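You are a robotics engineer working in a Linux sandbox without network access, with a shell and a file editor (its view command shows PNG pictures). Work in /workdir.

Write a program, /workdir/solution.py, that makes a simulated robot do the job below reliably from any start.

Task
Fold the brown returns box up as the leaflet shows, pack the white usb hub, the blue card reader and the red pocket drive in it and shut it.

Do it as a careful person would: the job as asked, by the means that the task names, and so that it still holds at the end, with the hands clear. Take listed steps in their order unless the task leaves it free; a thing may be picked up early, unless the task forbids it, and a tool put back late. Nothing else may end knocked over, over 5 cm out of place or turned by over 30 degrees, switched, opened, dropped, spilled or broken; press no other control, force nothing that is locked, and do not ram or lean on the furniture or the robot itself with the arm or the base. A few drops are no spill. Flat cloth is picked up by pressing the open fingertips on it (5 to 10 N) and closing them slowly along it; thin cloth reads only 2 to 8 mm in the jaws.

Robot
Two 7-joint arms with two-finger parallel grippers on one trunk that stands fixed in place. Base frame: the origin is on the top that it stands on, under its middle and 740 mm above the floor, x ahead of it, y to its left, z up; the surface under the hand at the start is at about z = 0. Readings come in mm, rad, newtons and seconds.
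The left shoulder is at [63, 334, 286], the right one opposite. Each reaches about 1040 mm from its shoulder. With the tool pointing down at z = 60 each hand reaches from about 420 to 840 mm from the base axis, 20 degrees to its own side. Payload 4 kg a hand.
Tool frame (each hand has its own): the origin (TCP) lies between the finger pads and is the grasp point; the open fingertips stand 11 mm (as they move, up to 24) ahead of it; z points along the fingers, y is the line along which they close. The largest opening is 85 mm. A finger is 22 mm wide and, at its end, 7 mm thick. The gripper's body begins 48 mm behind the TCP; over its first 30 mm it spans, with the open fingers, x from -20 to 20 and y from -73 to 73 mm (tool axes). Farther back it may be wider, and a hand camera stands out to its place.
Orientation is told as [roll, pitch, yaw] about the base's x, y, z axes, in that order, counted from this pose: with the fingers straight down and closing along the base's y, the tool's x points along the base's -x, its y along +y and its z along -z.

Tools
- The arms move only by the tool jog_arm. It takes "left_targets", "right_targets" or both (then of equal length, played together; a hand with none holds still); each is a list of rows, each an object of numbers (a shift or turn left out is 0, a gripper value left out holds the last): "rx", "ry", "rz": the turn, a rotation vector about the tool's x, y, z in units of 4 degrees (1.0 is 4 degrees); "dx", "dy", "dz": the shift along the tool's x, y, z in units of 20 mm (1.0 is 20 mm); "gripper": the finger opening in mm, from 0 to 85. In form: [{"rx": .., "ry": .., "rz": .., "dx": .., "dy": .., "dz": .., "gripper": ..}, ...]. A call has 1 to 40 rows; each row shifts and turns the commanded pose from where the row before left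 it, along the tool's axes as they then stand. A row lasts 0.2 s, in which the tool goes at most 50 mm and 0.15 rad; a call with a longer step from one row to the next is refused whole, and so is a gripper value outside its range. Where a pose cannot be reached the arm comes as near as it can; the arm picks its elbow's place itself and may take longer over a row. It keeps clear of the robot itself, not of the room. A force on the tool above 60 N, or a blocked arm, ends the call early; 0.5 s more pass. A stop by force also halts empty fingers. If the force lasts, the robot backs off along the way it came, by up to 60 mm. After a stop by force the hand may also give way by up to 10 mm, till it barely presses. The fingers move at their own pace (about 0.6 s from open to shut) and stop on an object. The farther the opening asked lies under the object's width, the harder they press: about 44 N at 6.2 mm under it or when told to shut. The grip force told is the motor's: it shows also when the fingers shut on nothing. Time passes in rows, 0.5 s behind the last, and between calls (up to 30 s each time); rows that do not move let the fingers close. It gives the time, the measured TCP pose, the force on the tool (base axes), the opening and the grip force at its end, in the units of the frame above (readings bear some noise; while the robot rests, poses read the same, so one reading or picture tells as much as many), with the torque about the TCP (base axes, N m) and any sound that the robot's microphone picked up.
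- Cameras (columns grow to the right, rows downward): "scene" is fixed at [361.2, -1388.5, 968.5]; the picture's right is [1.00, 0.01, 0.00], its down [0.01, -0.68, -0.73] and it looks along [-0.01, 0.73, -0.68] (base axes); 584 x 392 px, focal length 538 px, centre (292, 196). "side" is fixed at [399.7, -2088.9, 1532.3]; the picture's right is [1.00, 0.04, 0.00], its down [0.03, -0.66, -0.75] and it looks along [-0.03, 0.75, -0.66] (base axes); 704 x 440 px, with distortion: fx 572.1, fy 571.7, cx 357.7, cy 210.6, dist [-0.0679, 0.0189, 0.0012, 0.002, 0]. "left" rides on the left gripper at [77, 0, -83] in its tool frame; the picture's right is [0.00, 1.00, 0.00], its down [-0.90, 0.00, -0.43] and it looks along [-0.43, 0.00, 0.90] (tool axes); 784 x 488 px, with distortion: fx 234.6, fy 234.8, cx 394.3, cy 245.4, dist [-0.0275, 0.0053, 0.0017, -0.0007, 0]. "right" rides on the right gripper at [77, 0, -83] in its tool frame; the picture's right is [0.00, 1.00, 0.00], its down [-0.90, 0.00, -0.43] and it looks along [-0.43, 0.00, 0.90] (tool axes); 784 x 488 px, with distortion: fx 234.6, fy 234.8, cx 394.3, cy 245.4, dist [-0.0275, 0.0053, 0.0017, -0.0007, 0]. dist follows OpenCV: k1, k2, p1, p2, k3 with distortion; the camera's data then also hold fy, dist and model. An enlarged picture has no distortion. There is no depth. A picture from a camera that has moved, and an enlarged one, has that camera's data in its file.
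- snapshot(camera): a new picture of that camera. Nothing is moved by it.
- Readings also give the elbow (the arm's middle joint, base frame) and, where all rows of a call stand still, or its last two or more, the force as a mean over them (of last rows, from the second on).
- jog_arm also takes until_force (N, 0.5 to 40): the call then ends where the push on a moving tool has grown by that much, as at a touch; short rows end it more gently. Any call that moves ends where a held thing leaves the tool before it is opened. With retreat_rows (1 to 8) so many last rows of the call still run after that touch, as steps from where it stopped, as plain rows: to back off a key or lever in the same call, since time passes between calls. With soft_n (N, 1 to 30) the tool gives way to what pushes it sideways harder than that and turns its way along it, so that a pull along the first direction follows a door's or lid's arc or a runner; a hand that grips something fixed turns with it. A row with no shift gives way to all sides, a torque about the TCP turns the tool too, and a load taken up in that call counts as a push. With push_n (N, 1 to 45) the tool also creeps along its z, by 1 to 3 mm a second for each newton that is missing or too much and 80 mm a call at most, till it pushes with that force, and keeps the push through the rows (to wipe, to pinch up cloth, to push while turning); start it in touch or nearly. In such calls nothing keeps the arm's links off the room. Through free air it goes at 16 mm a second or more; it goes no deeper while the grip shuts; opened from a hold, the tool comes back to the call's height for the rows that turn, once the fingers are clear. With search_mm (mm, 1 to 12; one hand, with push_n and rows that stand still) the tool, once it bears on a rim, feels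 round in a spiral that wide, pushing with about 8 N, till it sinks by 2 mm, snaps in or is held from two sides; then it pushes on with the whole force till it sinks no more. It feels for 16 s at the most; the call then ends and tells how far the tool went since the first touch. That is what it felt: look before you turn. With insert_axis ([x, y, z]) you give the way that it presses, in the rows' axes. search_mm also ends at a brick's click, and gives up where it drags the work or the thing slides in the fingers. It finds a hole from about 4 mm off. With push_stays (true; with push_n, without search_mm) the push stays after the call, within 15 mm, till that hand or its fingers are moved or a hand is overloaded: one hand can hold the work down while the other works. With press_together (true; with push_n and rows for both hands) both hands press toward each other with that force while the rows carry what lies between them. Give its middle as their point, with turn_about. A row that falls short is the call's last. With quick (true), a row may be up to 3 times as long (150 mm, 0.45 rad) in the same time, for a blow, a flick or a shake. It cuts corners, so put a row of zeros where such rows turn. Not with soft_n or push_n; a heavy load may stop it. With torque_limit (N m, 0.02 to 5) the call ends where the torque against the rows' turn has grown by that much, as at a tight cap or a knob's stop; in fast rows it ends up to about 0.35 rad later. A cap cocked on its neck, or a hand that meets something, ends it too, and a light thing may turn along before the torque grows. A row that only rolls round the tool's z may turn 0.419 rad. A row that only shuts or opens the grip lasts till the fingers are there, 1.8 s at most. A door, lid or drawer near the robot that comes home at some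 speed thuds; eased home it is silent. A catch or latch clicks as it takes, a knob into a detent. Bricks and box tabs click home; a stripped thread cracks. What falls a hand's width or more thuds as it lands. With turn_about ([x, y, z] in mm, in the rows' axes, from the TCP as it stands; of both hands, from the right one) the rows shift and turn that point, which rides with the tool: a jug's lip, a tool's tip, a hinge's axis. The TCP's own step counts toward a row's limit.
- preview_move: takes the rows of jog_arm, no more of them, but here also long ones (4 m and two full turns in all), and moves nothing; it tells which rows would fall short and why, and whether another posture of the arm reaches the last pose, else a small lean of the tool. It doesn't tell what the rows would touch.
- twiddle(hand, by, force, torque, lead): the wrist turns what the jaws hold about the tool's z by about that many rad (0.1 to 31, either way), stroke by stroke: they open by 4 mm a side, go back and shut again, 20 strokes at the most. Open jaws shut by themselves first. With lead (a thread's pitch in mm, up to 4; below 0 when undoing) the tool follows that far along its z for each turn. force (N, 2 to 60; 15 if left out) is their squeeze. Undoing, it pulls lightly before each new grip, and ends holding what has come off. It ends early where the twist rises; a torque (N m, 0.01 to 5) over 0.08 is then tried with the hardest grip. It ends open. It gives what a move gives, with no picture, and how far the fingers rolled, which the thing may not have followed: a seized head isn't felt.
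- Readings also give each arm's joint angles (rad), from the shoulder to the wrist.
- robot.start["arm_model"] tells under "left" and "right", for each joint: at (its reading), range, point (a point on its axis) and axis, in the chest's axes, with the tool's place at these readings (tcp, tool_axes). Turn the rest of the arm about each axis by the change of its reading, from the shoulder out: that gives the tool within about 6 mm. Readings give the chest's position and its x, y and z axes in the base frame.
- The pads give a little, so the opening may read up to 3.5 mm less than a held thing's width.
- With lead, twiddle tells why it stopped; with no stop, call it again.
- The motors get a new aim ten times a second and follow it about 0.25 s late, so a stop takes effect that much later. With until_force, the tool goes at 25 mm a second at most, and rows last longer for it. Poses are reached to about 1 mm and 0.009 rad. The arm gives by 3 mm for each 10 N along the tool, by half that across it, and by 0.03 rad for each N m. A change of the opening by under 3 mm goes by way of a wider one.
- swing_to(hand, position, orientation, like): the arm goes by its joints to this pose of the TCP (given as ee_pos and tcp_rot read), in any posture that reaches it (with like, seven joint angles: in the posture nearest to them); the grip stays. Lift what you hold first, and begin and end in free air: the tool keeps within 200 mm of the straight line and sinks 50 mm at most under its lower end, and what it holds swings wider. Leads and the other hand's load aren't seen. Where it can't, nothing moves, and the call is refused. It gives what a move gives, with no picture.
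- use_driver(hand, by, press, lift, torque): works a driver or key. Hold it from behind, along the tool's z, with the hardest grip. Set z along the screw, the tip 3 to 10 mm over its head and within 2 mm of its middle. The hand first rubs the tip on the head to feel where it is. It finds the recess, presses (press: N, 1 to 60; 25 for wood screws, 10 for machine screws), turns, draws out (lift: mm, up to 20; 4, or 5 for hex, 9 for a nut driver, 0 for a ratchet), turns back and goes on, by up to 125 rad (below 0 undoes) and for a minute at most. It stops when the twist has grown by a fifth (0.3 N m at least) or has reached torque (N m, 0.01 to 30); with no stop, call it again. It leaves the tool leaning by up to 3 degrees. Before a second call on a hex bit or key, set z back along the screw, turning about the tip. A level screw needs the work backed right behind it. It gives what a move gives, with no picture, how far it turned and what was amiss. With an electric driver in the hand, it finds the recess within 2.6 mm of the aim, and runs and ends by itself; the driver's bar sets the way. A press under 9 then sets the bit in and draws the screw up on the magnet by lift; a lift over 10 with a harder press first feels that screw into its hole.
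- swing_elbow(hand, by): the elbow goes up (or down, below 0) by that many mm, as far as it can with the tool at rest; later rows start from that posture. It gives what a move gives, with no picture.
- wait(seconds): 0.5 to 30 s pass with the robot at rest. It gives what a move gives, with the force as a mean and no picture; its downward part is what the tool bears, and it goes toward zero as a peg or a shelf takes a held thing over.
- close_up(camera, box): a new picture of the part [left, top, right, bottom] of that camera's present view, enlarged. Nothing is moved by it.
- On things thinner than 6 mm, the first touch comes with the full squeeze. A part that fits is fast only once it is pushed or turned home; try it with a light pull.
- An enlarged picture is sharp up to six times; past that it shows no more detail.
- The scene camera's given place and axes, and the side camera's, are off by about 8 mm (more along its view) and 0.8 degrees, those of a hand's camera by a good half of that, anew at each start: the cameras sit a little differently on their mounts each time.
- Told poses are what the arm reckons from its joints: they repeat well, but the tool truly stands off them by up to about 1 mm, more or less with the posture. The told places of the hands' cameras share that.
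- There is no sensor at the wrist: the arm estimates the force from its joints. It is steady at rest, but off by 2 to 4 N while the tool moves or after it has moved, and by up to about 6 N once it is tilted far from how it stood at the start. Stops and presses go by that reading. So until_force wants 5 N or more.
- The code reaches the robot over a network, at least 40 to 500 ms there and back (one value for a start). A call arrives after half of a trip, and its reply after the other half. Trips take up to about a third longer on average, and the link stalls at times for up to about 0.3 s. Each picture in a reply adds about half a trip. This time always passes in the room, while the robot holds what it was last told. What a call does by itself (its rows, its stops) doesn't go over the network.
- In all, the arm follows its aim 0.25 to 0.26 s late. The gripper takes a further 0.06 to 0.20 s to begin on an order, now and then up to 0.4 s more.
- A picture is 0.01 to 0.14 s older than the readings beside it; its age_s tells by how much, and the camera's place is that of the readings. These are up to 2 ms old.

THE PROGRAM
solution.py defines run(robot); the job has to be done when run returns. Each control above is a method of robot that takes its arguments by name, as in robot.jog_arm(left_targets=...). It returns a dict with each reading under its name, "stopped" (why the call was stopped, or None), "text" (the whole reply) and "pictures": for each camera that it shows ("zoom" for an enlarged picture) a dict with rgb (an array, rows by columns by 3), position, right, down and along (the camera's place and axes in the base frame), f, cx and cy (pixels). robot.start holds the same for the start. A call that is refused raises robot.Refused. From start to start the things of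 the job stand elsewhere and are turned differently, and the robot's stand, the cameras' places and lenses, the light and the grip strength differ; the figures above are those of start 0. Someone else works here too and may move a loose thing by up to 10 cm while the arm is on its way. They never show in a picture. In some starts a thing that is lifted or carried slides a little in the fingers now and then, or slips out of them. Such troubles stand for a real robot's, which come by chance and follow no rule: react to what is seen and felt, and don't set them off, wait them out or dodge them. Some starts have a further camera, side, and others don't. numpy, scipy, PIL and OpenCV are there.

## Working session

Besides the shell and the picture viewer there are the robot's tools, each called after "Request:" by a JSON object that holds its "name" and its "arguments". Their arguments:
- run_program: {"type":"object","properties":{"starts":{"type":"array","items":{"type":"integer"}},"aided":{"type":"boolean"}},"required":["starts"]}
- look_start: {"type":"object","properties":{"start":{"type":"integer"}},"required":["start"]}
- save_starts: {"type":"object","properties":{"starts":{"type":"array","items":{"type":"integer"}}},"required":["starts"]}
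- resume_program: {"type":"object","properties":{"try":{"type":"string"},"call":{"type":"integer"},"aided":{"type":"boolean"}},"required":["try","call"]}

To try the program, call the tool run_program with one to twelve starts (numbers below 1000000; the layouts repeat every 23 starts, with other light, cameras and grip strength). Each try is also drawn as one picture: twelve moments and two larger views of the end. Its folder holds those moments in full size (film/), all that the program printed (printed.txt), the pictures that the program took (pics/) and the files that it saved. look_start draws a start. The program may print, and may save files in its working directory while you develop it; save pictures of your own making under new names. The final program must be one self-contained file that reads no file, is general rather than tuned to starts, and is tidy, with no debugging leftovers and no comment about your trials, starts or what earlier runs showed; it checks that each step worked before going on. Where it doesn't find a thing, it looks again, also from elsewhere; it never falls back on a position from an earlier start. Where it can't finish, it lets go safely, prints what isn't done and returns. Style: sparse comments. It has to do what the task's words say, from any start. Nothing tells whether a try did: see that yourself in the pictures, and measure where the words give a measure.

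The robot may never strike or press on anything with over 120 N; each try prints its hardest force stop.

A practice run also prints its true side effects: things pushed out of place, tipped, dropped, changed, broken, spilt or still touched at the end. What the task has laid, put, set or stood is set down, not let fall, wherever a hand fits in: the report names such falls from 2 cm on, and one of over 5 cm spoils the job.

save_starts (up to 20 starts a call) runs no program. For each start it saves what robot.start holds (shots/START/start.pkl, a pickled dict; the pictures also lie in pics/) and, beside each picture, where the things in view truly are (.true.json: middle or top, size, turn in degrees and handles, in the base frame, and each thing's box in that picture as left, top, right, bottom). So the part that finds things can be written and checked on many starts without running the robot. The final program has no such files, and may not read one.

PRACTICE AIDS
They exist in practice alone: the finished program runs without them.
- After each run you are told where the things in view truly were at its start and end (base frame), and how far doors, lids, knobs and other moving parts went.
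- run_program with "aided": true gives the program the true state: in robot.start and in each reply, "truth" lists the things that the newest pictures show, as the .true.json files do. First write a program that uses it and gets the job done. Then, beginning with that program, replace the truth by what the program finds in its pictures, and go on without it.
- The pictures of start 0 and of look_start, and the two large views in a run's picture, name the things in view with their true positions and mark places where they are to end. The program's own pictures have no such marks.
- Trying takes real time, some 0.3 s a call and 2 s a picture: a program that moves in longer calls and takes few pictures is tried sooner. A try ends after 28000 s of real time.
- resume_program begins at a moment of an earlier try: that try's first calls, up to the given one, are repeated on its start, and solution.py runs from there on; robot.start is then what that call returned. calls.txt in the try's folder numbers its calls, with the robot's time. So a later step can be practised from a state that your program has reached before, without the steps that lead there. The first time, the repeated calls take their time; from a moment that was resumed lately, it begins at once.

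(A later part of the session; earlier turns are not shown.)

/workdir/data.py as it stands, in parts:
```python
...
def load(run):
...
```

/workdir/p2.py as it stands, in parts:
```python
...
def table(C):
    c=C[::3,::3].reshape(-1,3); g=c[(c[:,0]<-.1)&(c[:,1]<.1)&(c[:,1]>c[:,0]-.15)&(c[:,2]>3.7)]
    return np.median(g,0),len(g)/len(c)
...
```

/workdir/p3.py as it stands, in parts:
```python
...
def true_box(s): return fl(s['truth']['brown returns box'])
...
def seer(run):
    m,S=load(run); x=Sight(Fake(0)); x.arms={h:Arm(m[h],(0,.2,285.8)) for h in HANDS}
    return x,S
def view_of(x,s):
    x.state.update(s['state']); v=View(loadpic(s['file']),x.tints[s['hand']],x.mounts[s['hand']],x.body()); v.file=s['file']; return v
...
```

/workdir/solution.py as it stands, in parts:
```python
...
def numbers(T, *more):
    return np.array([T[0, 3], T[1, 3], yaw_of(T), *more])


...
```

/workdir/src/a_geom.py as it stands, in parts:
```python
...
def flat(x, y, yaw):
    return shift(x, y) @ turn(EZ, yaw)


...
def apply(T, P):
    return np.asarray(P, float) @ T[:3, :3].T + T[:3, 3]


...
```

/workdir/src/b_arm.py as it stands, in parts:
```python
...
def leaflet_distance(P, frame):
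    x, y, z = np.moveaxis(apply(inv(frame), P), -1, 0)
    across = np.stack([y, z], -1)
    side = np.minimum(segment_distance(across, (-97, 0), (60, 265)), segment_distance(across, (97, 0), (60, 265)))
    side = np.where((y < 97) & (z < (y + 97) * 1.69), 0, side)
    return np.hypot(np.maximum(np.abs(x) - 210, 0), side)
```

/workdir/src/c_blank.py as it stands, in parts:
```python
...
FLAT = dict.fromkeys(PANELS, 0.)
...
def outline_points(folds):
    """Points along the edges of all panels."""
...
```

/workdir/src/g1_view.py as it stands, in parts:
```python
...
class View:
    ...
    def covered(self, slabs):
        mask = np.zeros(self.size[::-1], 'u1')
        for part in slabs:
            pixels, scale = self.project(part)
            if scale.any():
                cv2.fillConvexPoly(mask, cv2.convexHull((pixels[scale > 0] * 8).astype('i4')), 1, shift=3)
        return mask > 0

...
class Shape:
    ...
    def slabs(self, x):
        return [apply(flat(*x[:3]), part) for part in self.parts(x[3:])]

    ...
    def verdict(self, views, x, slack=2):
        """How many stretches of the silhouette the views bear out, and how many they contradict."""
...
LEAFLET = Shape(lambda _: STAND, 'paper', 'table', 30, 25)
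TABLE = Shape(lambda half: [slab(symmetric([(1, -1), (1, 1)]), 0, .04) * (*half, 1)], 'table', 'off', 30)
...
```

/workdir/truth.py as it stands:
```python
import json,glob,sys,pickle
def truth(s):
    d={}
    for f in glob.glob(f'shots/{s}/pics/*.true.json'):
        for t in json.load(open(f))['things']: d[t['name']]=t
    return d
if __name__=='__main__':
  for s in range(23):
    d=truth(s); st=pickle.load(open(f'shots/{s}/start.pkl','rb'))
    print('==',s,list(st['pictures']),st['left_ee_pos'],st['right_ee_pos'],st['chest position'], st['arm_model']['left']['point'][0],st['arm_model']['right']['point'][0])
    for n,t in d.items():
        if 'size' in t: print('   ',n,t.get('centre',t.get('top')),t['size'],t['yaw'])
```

View /workdir/runs/076_start323/film.png

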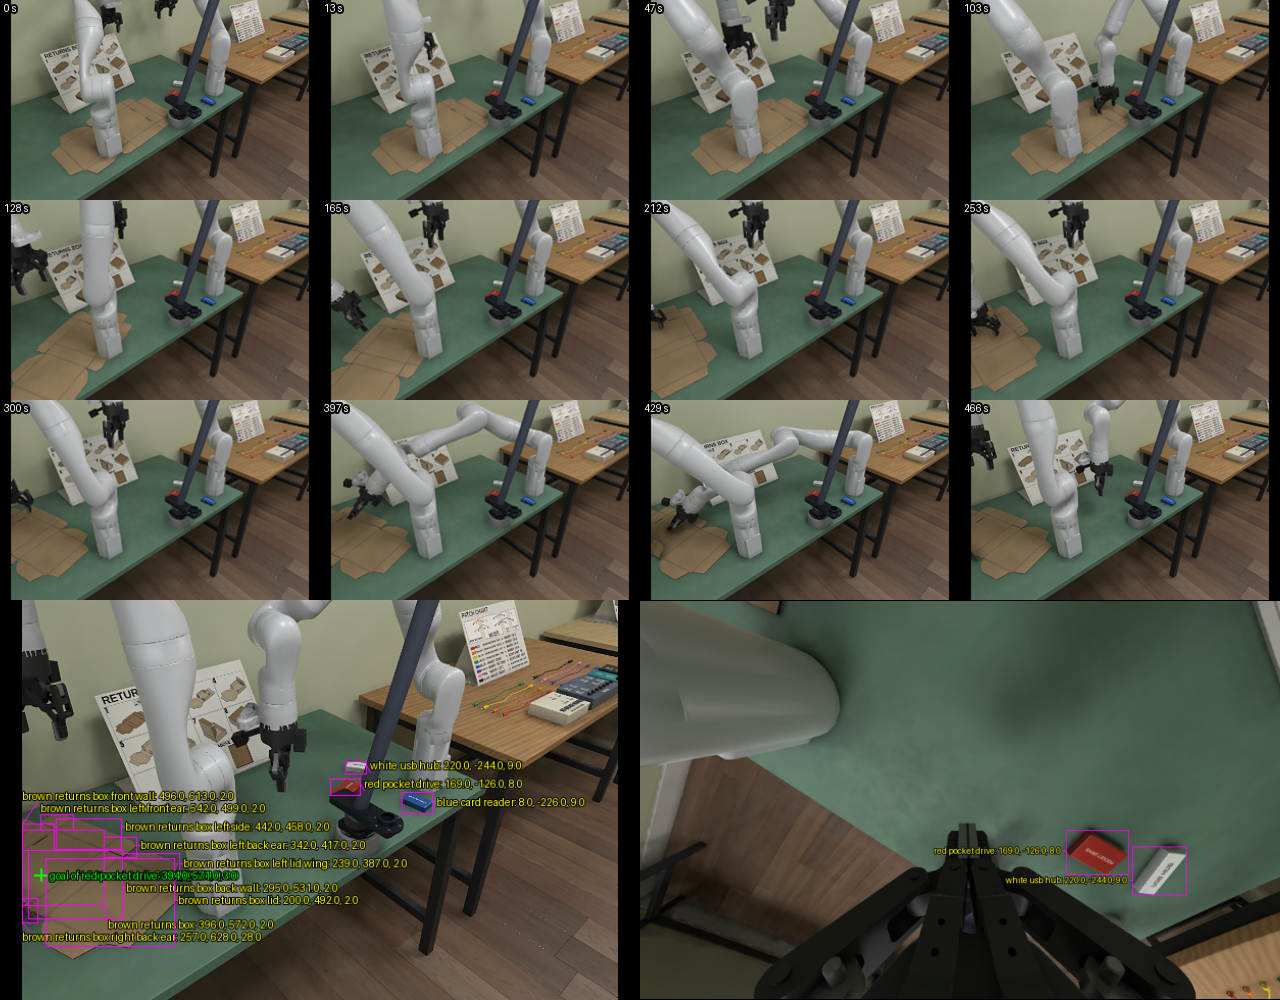

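```bash
cd /workdir && grep -n "leaflet" dev.py truth.py v m 2>/dev/null | head -20; cat m; sed -n 1,222p src/g1_view.py; python3 - <<'E'
import pickle
s=pickle.load(open('runs/076_start323/shots.pkl','rb'))
print([type(a) for a in s], [len(a) for a in s])
print(type(s[0][0]) if isinstance(s[0],list) else s[0].keys())
E
```

```text
dev.py:12:KEEP=('table','wall','leaflet','box','folds','items','asked','clicks','mounts','tints','expected','truth')
dev.py:45:                            box=s.box,folds=dict(s.folds),items=dict(s.items),mount=s.mounts[hand].copy(),tint=list(s.tints[hand]),table=s.table,leaflet=s.leaflet,
dev.py:63:        s.say('calibrate: box',s.e(s.box),'wall',s.wall,'leaflet',s.e(s.leaflet,'box leaflet'))
dev.py:67:        s.say('surveyed table',xyy(s.table[0]),s.table[1],'wall',s.wall,'leaflet',s.e(s.leaflet,'box leaflet'),*[s.e(T,n) for n,T in s.items.items()])
dev.py:83:    x=cls(robot); x.eat(robot.start); steps=leaflet_steps(); NAMES[:]=[f.name for f in steps]
#!/usr/bin/env python3
"""m [truth|eyes|final] [peek] [try call]: builds solution.py"""
import sys,glob,re,base64,py_compile,os
os.chdir('/workdir'); a=sys.argv[1:]
src=''.join(open(f).read() for f in sorted(glob.glob('src/*.py')))
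if a[0]=='final':
    src=re.sub(r'^ *(job|self)\.trace\(.*\n','',src,flags=re.M)
else:
    res={}
    for x in a:
        if '@' in x:
            d,c=x.split('@'); d='runs/'+d
            t=[float(l.split()[1]) for l in open(d+'/calls.txt') if l.split()[0]==c][0]
            res[t]=base64.b64encode(open(glob.glob(d+'/**/state_%s.pkl'%c,recursive=True)[0],'rb').read()).decode()
    stop=[int(x[5:]) for x in a if x.startswith('stop=')]
    src+=open('dev.py').read()+'\nPEEK=%r\nSTOP=%r\nRESUME=%r\n'%('peek' in a,(stop+[None])[0],res)
    src+='REPLAN=%r\n'%('replan' in a)
    src+='class X(Dev,Job): pass\ndef run(robot): dev_run(robot,X)\n'
    if 'exp' in a: src+=open('e1.py').read()
open('solution.py','w').write(src); py_compile.compile('solution.py',doraise=True)


MOUNT_SPREAD = np.array([3, 3, 7, .35, .35, .35])


def sort_colours(a, b, light):
    """From the logarithms of red/green, blue/green and green, each counted from the table's own."""
    table = (abs(a) < .13) & (abs(b + .08) < .21) & (light > -1.8)
    card = (abs(a - .47) < .16) & (b < .45 - 1.2 * a) & (light > -2.2)
    return {'table': table, 'card': card, 'off': ~table,
            'paper': (abs(a - .26) < .09) & (abs(b - .16) < .11) & (light > -.5),
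            'red': (a > .52) & (b > .1 - .45 * a) & (light > -2) | (a > .34) & (b > 0) & (light > .1),
            'blue': (a < .13) & (b > .3) & (light > -1.5) | (a < .22) & (b > .26) & (light > 0)}


def hidden(eye, P, C, r):
    """Which of the points lie behind the balls."""
    rays, to = unit(P - eye), C - eye
    along = rays @ to.T
    behind = (along > 0) & (along < np.linalg.norm(P - eye, axis=-1)[..., None]) & (np.sum(to * to, 1) - along ** 2 < r ** 2)
    return behind[..., np.linalg.norm(to, axis=1) > r + 15].any(-1)


class View:
    """An undistorted picture, sorted into colours where the robot does not hide the table.
    Views of one camera share its tints and the error of its mount."""

    def __init__(self, picture, tints, mount, balls):
        self.f = np.array([picture['f'], picture.get('fy', picture['f'])])
        self.centre = np.array([picture['cx'], picture['cy']]) - .5
        self.told = rigid(np.transpose([picture[k] for k in ('right', 'down', 'along')]), picture['position'])
        self.mount, rgb = mount, picture['rgb']
        self.size = np.array(rgb.shape[1::-1])
        if picture.get('dist') is not None:
            lens = np.vstack([np.column_stack([np.diag(self.f), self.centre]), EZ])
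            rgb = cv2.undistort(rgb, lens, np.array(picture['dist']))
        r, g, b = np.moveaxis(np.log(cv2.GaussianBlur(rgb.astype('f4'), (0, 0), .7) + 2), -1, 0)
        shade = np.stack([r - g, b - g, g])
        lit = (b < g + .1) & (r + b < 2 * g - .25) & (g > 3.9)
        greenest = np.percentile(np.where(lit, r - g, 1), 2)
        if greenest < (np.median(tints, 0)[0] + .06 if tints else 0):
            tints.append(np.median(shade[:, lit & (r - g < greenest + .1)], 1))
        tint = np.median(tints or [(-.24, -.18, 4.6)], 0)
        rays = (np.stack(np.meshgrid(*(np.arange(2, n, 4) for n in self.size)), -1) - self.centre) / self.f
        far = apply(self.told, np.dstack([rays, np.ones(rays.shape[:2])]) * 5000)
        free = cv2.resize(hidden(self.told[:3, 3], far, *balls).astype('u1'), g.shape[::-1]) == 0
        self.colours = {name: mask & free for name, mask in sort_colours(*shade - tint[:, None, None]).items()}
        self.over_table = free

    def project(self, P, mount=None):
        """Pixels, and pixels per mm; the latter is 0 for what is not in front of the camera."""
        mount = self.mount if mount is None else mount
        local = apply(inv(self.told @ rigid(cv2.Rodrigues(np.radians(mount[3:]))[0], mount[:3])), P)
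        depth = np.maximum(local[..., 2], 10)
        return local[..., :2] / depth[..., None] * self.f + self.centre, np.where(depth > 10, self.f[0] / depth, 0)

    def read(self, image, pixels):
        u, v = np.moveaxis(np.clip(pixels + 1.5, 0, self.size + 1).astype(int), -1, 0)
        return np.pad(image, 1)[v, u]

    def at(self, image, P):
        pixels, scale = self.project(P)
        return self.read(image, pixels) * (scale > 0)

    def covered(self, slabs):
        mask = np.zeros(self.size[::-1], 'u1')
        for part in slabs:
            pixels, scale = self.project(part)
            if scale.any():
                cv2.fillConvexPoly(mask, cv2.convexHull((pixels[scale > 0] * 8).astype('i4')), 1, shift=3)
        return mask > 0

    def silhouette(self, slabs):
        """Stretches of the slabs' edges that bound the whole: number, face, pixel, outward normal, pixels per mm."""
        mask = self.covered(slabs)
        (A, a), (B, b) = (self.project(np.concatenate([np.roll(part, k, 0) for part in slabs])) for k in (0, 1))
        number = np.tile(np.nonzero((a * b).all(1))[0], 2)
        normal = unit((A - B)[number].sum(1)[:, ::-1] * (1, -1) + 1e-9) * np.repeat((1, -1), len(number) // 2)[:, None]
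        middle, scale = self.project(stretches(slabs))
        face = np.argmax(np.sum(middle[number] * normal[:, None], -1), 1)
        pixel = middle[number, face]
        keep = (np.abs(pixel - self.size / 2) < self.size / 2 - 5).all(1)
        for out in (2, 4):
            keep &= ~self.read(mask, pixel + out * normal)
        return number[keep], face[keep], pixel[keep], normal[keep], scale[number, face][keep]

    def edges(self, pixel, normal, reach, inside, outside):
        """How many pixels outward from each point the one colour gives way to the other; nan where it does not."""
        t = np.arange(-60, 60.1, .5)
        lines = (pixel[:, None] + t[:, None] * normal[:, None]).astype('f4')
        sign = self.colours[inside].astype('f4') - self.colours[outside]
        s = cv2.remap(cv2.GaussianBlur(sign, (0, 0), .9), lines, None, cv2.INTER_LINEAR)
        crossing = (s > 0) & (np.roll(s, -1, 1) <= 0) & (np.roll(s, 5, 1) > .4) & (np.roll(s, -6, 1) < -.4)
        far = np.where(crossing, np.abs(t), 999)
        rows, k = np.arange(len(s)), np.argmin(far[:, :-1], 1)
        offset = t[k] + .5 * s[rows, k] / np.maximum(s[rows, k] - s[rows, k + 1], 1e-6)
        return np.where(far[rows, k] < np.minimum(reach + 1, 55), offset, np.nan)


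def slab(outline, thickness, spacing):
    """Nodes (n, 2, 3) round the lower and the upper face of a convex slab."""
    nodes = np.concatenate([np.linspace(a, b, 1 + int(np.hypot(*np.subtract(a, b)) / spacing), endpoint=False)
                            for a, b in zip(outline, outline[1:] + outline[:1])])
    return np.stack([np.column_stack([nodes, np.full(len(nodes), z)]) for z in (0, thickness)], 1)


def stretches(slabs):
    return np.concatenate([(part + np.roll(part, 1, 0)) / 2 for part in slabs])


def numbers(T, *more):
    return np.array([T[0, 3], T[1, 3], yaw_of(T), *more])


def spots(frame, half, step):
    return apply(frame, [(x, y, 0) for x in np.arange(-half[0], half[0], step) for y in np.arange(-half[1], half[1], step)])


class Shape:
    """A thing's slabs as a function of its numbers, of which the first are x, y and yaw."""

    def __init__(self, parts, inside, outside, grain, enough=0, full_turn=360):
        self.parts, self.inside, self.outside = parts, inside, outside
        self.grain, self.enough, self.yaws = grain, enough, range(0, full_turn, 10)

    def slabs(self, x):
        return [apply(flat(*x[:3]), part) for part in self.parts(x[3:])]

    def fit(self, views, x, spread, reaches=(24, 12, 6, 4, 3), mounts=()):
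        """Moves the numbers, and these cameras' mounts, till the silhouette lies on the edges in the views."""
        n, prior = len(x), np.concatenate([x, *(0 * m for m in mounts)])
        x, spread = np.concatenate([x, *mounts]), np.concatenate([spread, *[MOUNT_SPREAD] * len(mounts)])
        for reach in reaches:
            slabs, rows = self.slabs(x[:n]), [np.zeros((0, len(x) + 1))]
            nudged = np.array([stretches(self.slabs(x[:n] + .1 * d)) for d in np.eye(n)])
            for view in views:
                number, face, pixel, normal, scale = view.silhouette(slabs)
                if not len(number):
                    continue
                change = np.zeros((len(x), len(number), 2))
                change[:n] = view.project(nudged[:, number, face])[0] - pixel
                for k in (n + 6 * i for i, mount in enumerate(mounts) if mount is view.mount):
                    points = stretches(slabs)[number, face]
                    change[k:k + 6] = [view.project(points, view.mount + .1 * d)[0] - pixel for d in np.eye(6)]
                offset = view.edges(pixel, normal, reach * scale, self.inside, self.outside)
                row = np.column_stack([np.sum(change * normal, -1).T * 10, offset]) / np.hypot(.5, .7 * scale)[:, None]
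                rows.append(row[np.isfinite(offset)])
            J, r, step = np.concatenate(rows)[:, :-1], np.concatenate(rows)[:, -1], 0 * x
            for _ in range(5):
                weighted = J.T * .3 / (1 + ((r - J @ step) / (reach / 2.5)) ** 2)
                step = np.linalg.solve(weighted @ J + np.diag(spread ** -2.), weighted @ r + (prior - x) / spread ** 2)
            x = x + step
            for i, mount in enumerate(mounts):
                mount[:] = x[n + 6 * i:n + 6 * i + 6]
        return x[:n]

    def verdict(self, views, x, slack=2):
        """How many stretches of the silhouette the views bear out, and how many they contradict."""
        slabs, good, bad = self.slabs(x), 0, 0
        for view in views:
            _, _, pixel, normal, scale = view.silhouette(slabs)
            step = normal * (1.5 + slack * scale[:, None])
            own, rest, mask = view.colours[self.inside], view.colours[self.outside], view.covered(slabs)
            good += np.sum(view.read(own, pixel - step) & view.read(rest, pixel + step))
            bad += np.sum(view.read(rest & mask, pixel - step) | view.read(own & ~mask & view.over_table, pixel + step))
        return good, bad

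    def contradicted(self, views, x, slack=5):
        good, bad = self.verdict(views, x, slack)
        return bad > 13 + good / 5

    def best(self, views, guesses, spread, slack=2):
        """The fit that the views bear out best, the first guess being favoured; None if they bear out none."""
        fits = [self.fit(views, x, spread, np.maximum(slack, (self.grain * 1.2, self.grain * .7, 6, 4, 3))) for x in guesses]
        if not fits:
            return None
        good, bad = np.transpose([self.verdict(views, x, slack) for x in fits])
        merit = np.where((good >= self.enough) & (bad < good * (.18 + (slack / 25) ** 2)), (good - 3 * bad) / (good + bad + 30), -9)
        merit[0] += .03
        return fits[np.argmax(merit)] if merit.max() > -8 else None

    def search(self, views, more, frame, half, count=5):
        """The few places in this rectangle where the thing's colour is seen inside it and the ground's around it."""
        parts = [part[:, 1] for part in self.parts(more)]
        inner = np.concatenate([.7 * part + .3 * part.mean(0) for part in parts])
        outer = np.concatenate([part + unit(part - part.mean(0)) * self.grain for part in parts]) * (1, 1, 0)
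        for part in parts:
            hull = cv2.convexHull(part[:, :2].astype('f4'))
            outer = outer[[cv2.pointPolygonTest(hull, (u, v), True) < -self.grain / 3 for u, v, _ in outer.tolist()]]
        inner, outer = (points[::1 + len(points) // 50] for points in (inner, outer))
        images = [[view.colours[colour].astype('f4') for colour in (self.inside, self.outside)] for view in views]
        places = spots(frame, half, self.grain * .8)
        places = places[sum((view.at(own - rest, places + 5 * EZ) for view, (own, rest) in zip(views, images)), places[:, 2]) >= 0]
        merit, yaws, found = np.zeros((len(places), len(self.yaws))), np.array(self.yaws), []
        for view, (own, rest) in zip(views, images):
            for (k, yaw), (points, image) in product(enumerate(yaws), ((inner, 2 * own - 2 * rest), (outer, rest - own / 2))):
                merit[:, k] += view.at(image, apply(flat(0, 0, yaw), points) + places[:, None]).mean(1)
        for _ in range(min(count, len(places))):
            i, k = np.unravel_index(np.argmax(merit), merit.shape)
            found.append(np.array([*places[i, :2], yaws[k], *more]))
            merit[np.ix_(np.linalg.norm(places - places[i], axis=1) < 2 * self.grain, np.cos(np.radians(yaws - yaws[k])) > .9)] = -99
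        return found


def item_shape(name):
    """Its fourth number tells how far up the sides are in shade, where they take on the table's colour."""
    length, width, height, _ = ITEMS[name]
    block = slab(symmetric([(length / 2, -width / 2), (length / 2, width / 2)]), height, 6) + EZ * BOARD / 2
    return Shape(lambda shade: [block + np.outer((1, 0), EZ) * np.clip(shade[0], 0, height)], name.split()[0], 'ground', 10, 18, 180)


CREASES = [name for name in PANELS if name != 'base']
CARD = [(name, slab(panel[3], BOARD, 9)) for name, panel in PANELS.items()] + \
       [('inner', slab(mirrored([(37.5, -190), (70.5, -190), (70.5, -196), (37.5, -196)], s), BOARD, 9)) for s in (-1, 1)]
SHEET = slab(symmetric([(210, 0), (210, 305)]), 2, 15)
STAND = [apply(shift(0, -96.5) @ turn(EX, 60.2), SHEET), apply(shift(0, -96.5), SHEET * (1, .633, 1))]
BOX = Shape(lambda angles: [apply(panel_frame(name, dict(zip(CREASES, angles))), part) for name, part in CARD],
            'card', 'table', 20, 60)
LEAFLET = Shape(lambda _: STAND, 'paper', 'table', 30, 25)
TABLE = Shape(lambda half: [slab(symmetric([(1, -1), (1, 1)]), 0, .04) * (*half, 1)], 'table', 'off', 30)
SHAPES = {name: item_shape(name) for name in ITEMS}
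SHADES = (0, np.array([20, 20, 15, .01])), (15, np.array([20, 20, 15, 3]))
[<class 'dict'>, <class 'list'>] [2, 38]
dict_keys(['left', 'right'])
```

```bash
cd /workdir && sed -n 25,60p dev.py; cat > /tmp/lf.py <<'E'
import pickle,sys,glob
sys.path.insert(0,'/workdir')
from solution import *
for d in sys.argv[1:]:
    s=pickle.load(open(d+'/shots.pkl','rb'))[1]
    last=None
    for k,x in enumerate(s):
        L=x['leaflet']
        if L is None: continue
        n=numbers(L).round(1)
        if last is None or np.abs(n-last).max()>.2:
            tr=[t for t in (x.get('truth') or []) if 'leaflet' in str(t)[:80]] if isinstance(x.get('truth'),list) else (x.get('truth') or {}).get('box leaflet')
            print(d,k,x.get('n'),n, None if tr is None else (numbers(tr).round(1) if isinstance(tr,np.ndarray) else str(tr)[:200]))
        last=n
print(s[0].keys())
E
python3 /tmp/lf.py runs/076_start323
```

```text
        return rep
    def attempt(s,hand,way,*a,**k):
        way=list(way); a0=s.aim[hand]; r=super().attempt(hand,way,*a,**k); d=apart(way[-1],s.pose(hand))
        if not r and 'push_n' not in k and d[0]>4 and np.linalg.norm(s.force(hand))<4: s.say('    drift %.1f mm %.1f deg'%(d[0],np.degrees(d[1])),'over %.0f mm %.0f deg'%(apart(a0,way[-1])[0],np.degrees(apart(a0,way[-1])[1])),traceback.extract_stack()[-3].name,s.joints(hand))
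        return r
    def eat(s,rep):
        if s.truth is None: s.truth={}
        t=rep.get('truth')
        if t:
            for a in (t['things'] if isinstance(t,dict) else t): s.truth[a['name'].replace('brown returns box ','')]=a
    def true_box(s): return fl(s.truth['brown returns box'])
    def true_folds(s): return {KEY.get(k,k):v['now'] for k,v in s.truth.items() if 'now' in v}
    def news(s):
        if 'brown returns box' not in s.truth: return ''
        new={k:v for k,v in s.true_folds().items() if abs(v-s.told.get(k,0))>1.5}; s.told={**s.told,**new}
        return 'true '+xyy(s.true_box())+' '+' '.join('%s=%.0f'%(short(k),v) for k,v in new.items())
    def e(s,T,name='brown returns box'): return 'err'+terr(T,s.truth[name],180 if name in ITEMS else 360) if name in s.truth else xyy(T)
    def shoot(s,hand):
        v=super().shoot(hand); v.n=s.robot._n-1
        s.shots.append(dict(n=s.robot._n-1,hand=hand,state={k:x for k,x in s.state.items() if k.startswith(HANDS)},truth=dict(s.truth),
                            box=s.box,folds=dict(s.folds),items=dict(s.items),mount=s.mounts[hand].copy(),tint=list(s.tints[hand]),table=s.table,leaflet=s.leaflet,
                            why=[f.name for f in traceback.extract_stack()[-8:-1]]))
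        pickle.dump((s.robot.start['arm_model'],s.shots),open('shots.pkl','wb'))
        s.lastview=v
        return v
    def trace(s,tag,h,*a):
        a=[round(float(x),1) if isinstance(x,float) else x for x in a]
        if h is None: return s.say(tag,*a)
        if PEEK and s.truth.get('brown returns box'): s.note(s.robot.snapshot(camera='scene'))
        I=inv(s.box); T=I@s.pose(h); tp=apply(T,(0,0,tip(s.opening(h))))
        s.say('   ',tag,*a,h[0],'tip',tp,'F',I[:3,:3]@s.force(h),'op',s.opening(h),s.news() if PEEK else '')
    def bring(s,steps,places):
        k=NAMES.index(steps[0].name); s.say('== step',k,short(steps[0].name),'place',xyy(places[0]))
        if k==getattr(s,'stop',None): raise SystemExit
        pickle.dump((k,places,{a:getattr(s,a) for a in KEEP if hasattr(s,a)}),open('state_%d.pkl'%(s.robot._n-1),'wb'))
        return super().bring(steps,places)
runs/076_start323 4 8 [501.1 154.8 -84.2] {'name': 'box leaflet', 'centre': [498.0, 158.0, 133.0], 'size': [420.0, 193.0, 265.0], 'yaw': -84.0, 'tilt': 0, 'foot_top_z': [0.0, 265.0]}
runs/076_start323 10 24 [499.9 158.3 -84.2] {'name': 'box leaflet', 'centre': [498.0, 158.0, 133.0], 'size': [420.0, 193.0, 265.0], 'yaw': -84.0, 'tilt': 0, 'foot_top_z': [0.0, 265.0]}
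runs/076_start323 18 67 [536.2 111.2 -88.5] {'name': 'box leaflet', 'centre': [498.0, 158.0, 133.0], 'size': [420.0, 193.0, 265.0], 'yaw': -84.0, 'tilt': 0, 'foot_top_z': [0.0, 265.0]}
dict_keys(['n', 'hand', 'state', 'truth', 'box', 'folds', 'items', 'mount', 'tint', 'table', 'leaflet', 'why'])
```

```bash
cd /workdir && cat > /tmp/lf2.py <<'E'
import pickle,sys,glob
sys.path.insert(0,'/workdir')
from solution import *
for d in sorted(glob.glob('runs/*/shots.pkl')):
    try: s=pickle.load(open(d,'rb'))[1]
    except Exception as e: continue
    last=None; lt=None
    for k,x in enumerate(s):
        L=x.get('leaflet')
        if L is None: continue
        n=numbers(L).round(1)
        t=(x.get('truth') or {}).get('box leaflet')
        tr=None if t is None else np.array([*t['centre'][:2],t['yaw']])
        if last is not None and np.abs(n-last).max()>8 and 'survey' not in s[k-1]['why']:
            print(d,k,x.get('n'),last,n,tr)
        if lt is not None and tr is not None and np.abs(tr-lt).max()>4: print('  TRUE MOVE',d,k,lt,tr)
        last=n; lt=tr if tr is not None else lt
E
python3 /tmp/lf2.py; cat reg.py | head -40
```

```text
  TRUE MOVE runs/062_start236/shots.pkl 11 [ 464. -161.  -41.] [ 472. -152.  -43.]
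runs/062_start236/shots.pkl 21 71 [ 468.4 -162.3  -41.6] [ 478.1 -153.1  -44. ] [ 472. -152.  -43.]
  TRUE MOVE runs/062_start237/shots.pkl 95 [ 497. -110.  -42.] [481. -99. -44.]
  TRUE MOVE runs/063_start237/shots.pkl 10 [ 494. -108.  -42.] [ 482. -100.  -44.]
  TRUE MOVE runs/068_start252/shots.pkl 92 [420. -53. -55.] [371. -83. -70.]
  TRUE MOVE runs/068_start252/shots.pkl 93 [371. -83. -70.] [ 505. -173. -123.]
runs/068_start252/shots.pkl 94 495 [419.  -51.4 -54.9] [ 501.1 -173.3   57.4] [ 505. -173. -123.]
  TRUE MOVE runs/068_start252/shots.pkl 98 [ 505. -173. -123.] [ 540. -216. -109.]
runs/068_start252/shots.pkl 99 521 [ 501.1 -173.3   57.4] [ 538.5 -216.9 -108.7] [ 540. -216. -109.]
runs/076_start323/shots.pkl 18 67 [499.9 158.3 -84.2] [536.2 111.2 -88.5] [498. 158. -84.]
  TRUE MOVE runs/076_start323/shots.pkl 30 [498. 158. -84.] [536. 112. -88.]
import sys,multiprocessing as mp
from p3 import *
def one(run):
    x,S=seer(run); out=[]
    for s in S:
        if s['table'] is None or s['leaflet'] is None or s['box'] is None or not s['items'] or not ({'spot','overlook'}&set(s['why'])): continue
        x.box,x.folds,x.table,x.leaflet=s['box'],s['folds'],s['table'],s['leaflet']; x.mounts[s['hand']]=s['mount']; x.tints[s['hand']]=list(s['tint'])
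        if s['folds']['lid']>30: continue
        x.box=true_box(s); x.folds=tfolds(s)
        v=view_of(x,s); v.over_table=v.covered(TABLE.slabs(numbers(x.table[0],*x.table[1]-15)))
        for n in ITEMS:
            if n not in s['truth']: continue
            T=fl(s['truth'][n]); p,sc=v.project(T[:3,3]+15*EZ)
            if not (sc>0 and (p>0).all() and (p<v.size).all()): continue
            g=T@flat(2,-2,2); x.items={n:g}; x.find_item(n,[v])
            out.append((run,s['n'],n[:3],'spot' in s['why'] and sc>1.2,'lost' if n not in x.items else 'kept' if x.items[n] is g else 'seen',np.hypot(*err(x.items[n],s['truth'][n],180)[:2]) if n in x.items else 0))
    return out
if __name__=='__main__':
    runs=[os.path.basename(d) for d in sorted(glob.glob('runs/068_*'))]
    R=sum(mp.Pool(4).map(one,runs),[]); np.set_printoptions(precision=1,suppress=True)
    for n in ('red','blu','whi'):
        for close in (True,False):
            r=[a for a in R if a[2]==n and a[3]==close]; e=[a[5] for a in r if a[4]=='seen']
            print(n,'close' if close else 'far',{k:sum(a[4]==k for a in r) for k in ('seen','kept','lost')},np.percentile(e,[50,90,99,100]))
    print([(a[0][-3:],a[1],a[2],a[4],round(a[5])) for a in R if a[4]=='lost' or a[4]=='seen' and a[5]>7])
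```

View /workdir/runs/076_start323/pics/083_left.png

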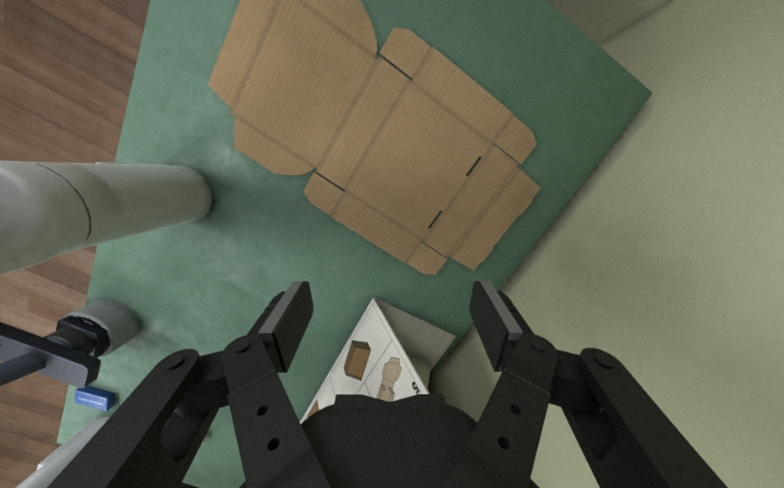

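```bash
cd /workdir && cat p3.py | head -40; cat > /tmp/lf3.py <<'E'
import sys
sys.path.insert(0,'/workdir')
from p3 import *
x,S=seer('076_start323')
A=np.array([498,158,-84.]);B=np.array([536,112,-88.])
for k,s in enumerate(S):
    if s['table'] is None or k>22: continue
    x.table=s['table']; x.mounts[s['hand']]=s['mount']; x.tints[s['hand']]=list(s['tint'])
    v=view_of(x,s); v.over_table=v.covered(TABLE.slabs(numbers(x.table[0],*x.table[1]-15)))
    b=true_box(s)
    print(k,s['n'],s['hand'],s['why'][-3:],LEAFLET.verdict([v],A,4),LEAFLET.verdict([v],B,4),numbers(b).round(0),leaflet_distance(apply(b,outline_points(FLAT)),flat(*A)).min().round(1))
E
python3 /tmp/lf3.py; cat src/f_plan.py; sed -n 20,75p runs/076_start323/calls.txt | cut -c1-100
```

```text
from off import *
from data import *
from dev import KEY,short
def true_box(s): return fl(s['truth']['brown returns box'])
def tfolds(s): return {**FLAT,**{KEY.get(a,a):v['now'] for a,v in s['truth'].items() if 'now' in v}}
def seer(run):
    m,S=load(run); x=Sight(Fake(0)); x.arms={h:Arm(m[h],(0,.2,285.8)) for h in HANDS}
    return x,S
def view_of(x,s):
    x.state.update(s['state']); v=View(loadpic(s['file']),x.tints[s['hand']],x.mounts[s['hand']],x.body()); v.file=s['file']; return v
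def err(T,t,sym=360):
    d=numbers(T)-numbers(fl(t)); d[2]=(d[2]+sym/2)%sym-sym/2; return d
def draw(view,shape,x,k=2,im=None):
    if im is None:
        p=loadpic(view.file); K=np.vstack([np.column_stack([np.diag(view.f),view.centre]),EZ])
        im=cv2.undistort(p['rgb'],K,np.array(p['dist'])) if p.get('dist') is not None else p['rgb']
        free=view.colours['table']|view.colours['off']; im=np.where(free[...,None],im,im//2+(0,0,70)).astype('u1')
        im=cv2.resize(im,None,fx=k,fy=k,interpolation=cv2.INTER_CUBIC)
    _,_,px,nm,sc=view.silhouette(shape.slabs(x))
    if len(px):
      off=view.edges(px,nm,4*sc,shape.inside,shape.outside)
      for q,o in zip(px,off): cv2.circle(im,tuple(((q+.5)*k*4-2).astype(int)),5,(255,0,0) if np.isnan(o) else (255,255,0),-1,cv2.LINE_AA,2)
    return im
def sheet(ims,cols,f='v/a.png'):
    ims=list(ims)+[ims[0]*0]*(-len(ims)%cols); Image.fromarray(np.vstack([np.hstack(ims[i:i+cols]) for i in range(0,len(ims),cols)])).save(f)
2 8 left ['calibrate', '<genexpr>', 'hover'] (54, 0) (0, 30) [147. 180.   6.] 99.8
3 10 left ['calibrate', '<genexpr>', 'hover'] (0, 0) (0, 0) [147. 180.   6.] 99.8
4 12 left ['calibrate', '<genexpr>', 'hover'] (64, 0) (0, 46) [147. 180.   6.] 99.8
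5 15 right ['calibrate', '<genexpr>', 'hover'] (54, 0) (0, 36) [147. 180.   6.] 99.8
6 18 right ['calibrate', '<genexpr>', 'hover'] (30, 0) (2, 18) [147. 180.   6.] 99.8
7 21 right ['calibrate', '<genexpr>', 'hover'] (8, 18) (0, 5) [147. 180.   6.] 99.8
8 24 right ['slide', 'glance', 'glance'] (0, 0) (0, 0) [147. 180.   6.] 99.8
9 34 left ['overlook', '<genexpr>', 'hover'] (66, 0) (0, 50) [181. 368.  27.] 15.8
10 37 right ['slide', 'glance', 'glance'] (25, 0) (0, 10) [181. 368.  27.] 15.8
11 45 left ['overlook', '<genexpr>', 'hover'] (64, 0) (0, 45) [178. 422.  33.] 24.4
12 47 left ['slide', 'glance', 'glance'] (27, 0) (0, 29) [178. 422.  33.] 24.4
13 55 left ['overlook', '<genexpr>', 'hover'] (0, 68) (28, 0) [308. 479.  59.] 0.0
14 57 left ['slide', 'glance', 'glance'] (0, 12) (11, 0) [308. 479.  59.] 0.0
15 65 left ['overlook', '<genexpr>', 'hover'] (0, 84) (60, 0) [382. 564.  87.] 41.4
16 67 left ['slide', 'glance', 'glance'] (0, 23) (13, 0) [382. 564.  87.] 41.4
17 75 left ['overlook', '<genexpr>', 'hover'] (0, 84) (58, 0) [390. 562.  94.] 50.4
18 77 left ['slide', 'glance', 'glance'] (0, 14) (7, 0) [390. 562.  94.] 50.4
19 85 left ['overlook', '<genexpr>', 'hover'] (0, 83) (60, 0) [394. 565. 101.] 52.8
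20 87 left ['slide', 'glance', 'glance'] (0, 13) (8, 0) [394. 565. 101.] 52.8
21 95 left ['overlook', '<genexpr>', 'hover'] (0, 84) (53, 0) [398. 571. 108.] 48.5
22 97 left ['slide', 'glance', 'glance'] (4, 50) (14, 0) [398. 571. 108.] 48.5


MIDDLE = np.array([0., 60., 0.])


def placed(frames, points):
    return points @ frames[..., :3, :3].swapaxes(-1, -2) + frames[..., None, :3, 3]


class Planner(Cell):
    """Finds where the box has to lie for the hands to get at it, and how it gets there."""

    def team(self, fold, box, enough=99):
        """Best choice for a fold: margin, working hand, variant, its joint angles, the hold and its joint angles."""
        top, best = -99, (-99,)
        for hand in HANDS:
            Q, margin = self.rate(hand, box @ fold.ways, fold.opening)
            some = np.argsort(np.resize(fold.costs, len(Q)) - margin)[:8]
            some = some[margin[some] > 0]
            if not len(some):
                continue
            variant, (A, r) = some % len(fold.ways), self.arms[hand].spheres(Q[some], fold.opening)
            bound = np.minimum(margin[some, None], fold.pairs[variant])
            price = fold.costs[variant, None] + fold.hold_costs
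            order = np.argsort(-(bound - price).max(0, initial=-99), kind='stable')
            for batch in np.array_split(order, 1 + len(order) // 40):
                if best[0] > enough or (bound - price)[:, batch].max(initial=-99) <= top:
                    break
                H, room = self.rate(other(hand), box @ fold.holds[batch], fold.hold_opening)
                holds = np.resize(batch, len(H))
                least = np.minimum(bound[:, holds], room)
                hope = (least - price[:, holds]).max(0)
                for j in np.argsort(-hope)[:30]:
                    if hope[j] <= top or room[j] <= 0 or best[0] > enough:
                        break
                    B, s = self.arms[other(hand)].spheres(H[j], fold.hold_opening)
                    gaps = [sphere_gap(A[:, ends], r, B[k], s).min(1) for ends, k in ((slice(None), -1), ([0, -1], 0), ([-2], -2))]
                    gap = np.minimum(least[:, j], np.min(gaps, 0) - 16)
                    merit = gap - price[:, holds[j]] - np.maximum(0, 12 - gap)
                    k = np.argmax(merit)
                    if merit[k] > top and gap[k] > 0:
                        top, best = merit[k], (gap[k], hand, variant[k], Q[some[k]], fold.holds[holds[j]], H[j])
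        return best

    def stand_gap(self, P):
        gaps = [segment_distance(P, a, b) - size for a, b, size in MAST]
        return np.min(gaps + [np.linalg.norm(P[..., :2] - arm.base[:2], axis=-1) - 60 for arm in self.arms.values()], 0)

    def box_gap(self, boxes, points, overhang=0, slips_under=False):
        """Least gap between the box in these places and what is around it; flat card slips under the robot."""
        if boxes.ndim > 2 and len(boxes) > 500:
            return np.concatenate([self.box_gap(part, points, overhang, slips_under) for part in np.array_split(boxes, 200)])
        P = placed(boxes, points)
        stand = np.maximum(self.stand_gap(P), np.where(slips_under & (points[:, 2] < 2), 21, -99))
        return np.min([leaflet_distance(P, self.leaflet), stand, self.wall[1] - P[..., :2] @ self.wall[0],
                       self.table_gap(P) + overhang], (0, -1))

    def distance(self, a, b):
        return np.linalg.norm(apply(a, MIDDLE) - apply(b, MIDDLE)) + 150 * apart(a, b)[1]

    def spread(self, start, folds):
        """Places all over the table, the last being the start; the cost of the way to each, and its forerunner."""
        frame, half = self.table
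        axes = [np.arange(130 - h, h - 129, 20.) for h in half] + [np.arange(0, 360, 7.5)]
        grid = np.stack(np.meshgrid(*axes, indexing='ij'), -1)
        x, y, yaw = grid.reshape(-1, 3).T
        places = np.tile(np.eye(4), (len(x), 1, 1))
        places[:, :3, :3], places[:, 0, 3], places[:, 1, 3] = Rot.from_euler('z', yaw[:, None], True).as_matrix(), x, y
        places = np.concatenate([frame @ places @ shift(*-MIDDLE), [start]])
        points = outline_points(folds)
        gap = self.box_gap(places, points, 90, True)
        toll = 1 + (np.maximum(0, 32 - gap) / 10) ** 3
        index, edges = np.arange(len(x)).reshape(grid.shape[:3]), []
        for step in list(product((-1, 0, 1), repeat=3))[14:]:
            inside = tuple(slice(max(0, -d), n - max(0, d)) for d, n in zip(step[:2], index.shape))
            a, b = index[inside].ravel(), np.roll(index, np.negative(step), (0, 1, 2))[inside].ravel()
            edges.append((a, b, 20 * np.linalg.norm(step) * np.maximum(toll[a], toll[b])))
        near = np.linalg.norm(placed(places[:-1], np.array([(0, -150, 0), (0, 280, 0)])) -
                              apply(start, [(0, -150, 0), (0, 280, 0)]), axis=-1).max(1)
        first = np.argsort(near)[:20]
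        edges.append((first * 0 + len(x), first, 1 + near[first] * toll[first]))
        a, b, weight = map(np.concatenate, zip(*edges))
        return places, *dijkstra(coo_matrix((weight, (a, b)), (len(places),) * 2).tocsr(), False, len(x), True)

    def box_path(self, start, goal, folds):
        """A clear way for the box, in steps of 30 mm or less."""
        places, _, before = self.spread(start, folds)
        i = np.argmin(np.linalg.norm((places - goal)[:, :2] * (200, 200, 0, 1), axis=(1, 2)))
        path, points = [goal], outline_points(folds)
        while i >= 0:
            path.insert(0, places[i])
            i = before[i]
        gap = self.box_gap(np.array(path), points, 90, True)
        way, i = [start], 0
        while i < len(path) - 1:
            for j in range(len(path) - 1, i, -1):
                steps = 1 + int(self.distance(path[i], path[j]) / 30)
                part = np.array(between(path[i] @ shift(*MIDDLE), path[j] @ shift(*MIDDLE), steps)) @ shift(*-MIDDLE)
                along = np.interp(np.linspace(i, j, steps + 1)[1:], range(len(gap)), gap)
                if (self.box_gap(part, points, 90, True) > np.minimum(along - 4, 28)).all():
                    break
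            way, i = way + list(part), j
        return np.array(way)

    def with_detour(self, path):
        """Flat card turns under the fingers only while it is also drawn along."""
        points, direct = outline_points(self.folds), [path[0]] + between(path[0], path[:6][-1], 8)
        detours = [np.array([shift(*apply(turn(EZ, bearing), (60 - 15 * abs(i - 4)) * EX)) @ T for i, T in enumerate(direct)])
                   for bearing in range(0, 360, 30)]
        return np.concatenate([max(detours, key=lambda way: self.box_gap(way[1:-1], points, 90, True).min()), path[6:]])

    def place_for(self, steps, start):
        """A place near the start that suits many of the next steps, and their number."""
        places, costs, _ = self.spread(start, steps[0].folds)
        some = np.nonzero(costs < 6000)[0]
        some = np.random.default_rng(0).permutation(some[self.box_gap(places[some], outline_points(steps[0].folds)) > 12])
        outlines, best = [outline_points(fold.folds) for fold in steps], (-np.inf,)

        def rating(i):
            least, result = 35, (-np.inf,)
            for count, (fold, points) in enumerate(zip(steps, outlines), 1):
                least = min(least, self.team(fold, places[i], 22)[0] if self.box_gap(places[i], points) > 12 else 0)
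                if least < 4:
                    break
                result = max(result, (250 * count + np.interp(least, (4, 12, 22), (-900, 0, 300)) - costs[i] / 2, i, count))
            return result

        for begin in range(0, len(some), 350):
            best = max(best, *map(rating, some[begin:begin + 350]))
            if best[0] > -np.inf:
                break
        if best[0] == -np.inf:
            raise Failed('no place where the hands can fold the %s' % (steps[0].name,))
        tried = set(some[:begin + 350])
        while True:
            near = np.linalg.norm((places[some] - places[best[1]])[:, :2] * (150, 150, 0, 1), axis=(1, 2))
            fresh = set(some[np.argsort(near)[:20]]) - tried
            if not fresh:
                return places[best[1]], best[2]
            best, tried = max(best, *map(rating, fresh)), tried | fresh

    def plan(self, steps):
        """The box's place for each step."""
        places = [self.box]
        while len(places) <= len(steps):
            place, count = self.place_for(steps[len(places) - 1:], places[-1])
            places += [place] * count
        return places[1:]
20 65.9 s swing_to
21 66.0 s snapshot
22 97.2 s swing_to
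23 100.7 s swing_to
24 100.9 s snapshot
25 102.7 s jog_arm
26 104.6 s jog_arm
27 106.9 s jog_arm
28 113.5 s jog_arm
29 115.0 s jog_arm
30 117.3 s swing_to
31 121.9 s swing_to
32 125.3 s swing_to
33 128.4 s swing_to
34 128.6 s snapshot
35 134.9 s swing_to
36 137.1 s swing_to
37 137.3 s snapshot
38 139.1 s jog_arm
39 141.0 s jog_arm
40 143.2 s jog_arm
41 145.7 s jog_arm
42 147.2 s jog_arm
43 149.9 s swing_to
44 151.4 s swing_to
45 151.6 s snapshot
46 164.9 s swing_to
47 165.1 s snapshot
48 166.8 s jog_arm
49 168.7 s jog_arm
50 171.0 s jog_arm
51 179.7 s jog_arm
52 181.8 s jog_arm
53 184.2 s jog_arm
54 188.0 s swing_to
55 188.2 s snapshot
56 197.8 s swing_to
57 198.0 s snapshot
58 199.9 s jog_arm
59 201.8 s jog_arm
60 204.0 s jog_arm
61 211.9 s jog_arm
62 213.0 s jog_arm
63 214.6 s jog_arm
64 217.1 s swing_to
65 217.2 s snapshot
66 226.6 s swing_to
67 227.0 s snapshot
68 228.8 s jog_arm
69 230.8 s jog_arm
70 233.1 s jog_arm
71 237.3 s jog_arm
72 238.4 s jog_arm
73 239.8 s jog_arm
74 242.6 s swing_to
75 242.8 s snapshot
```

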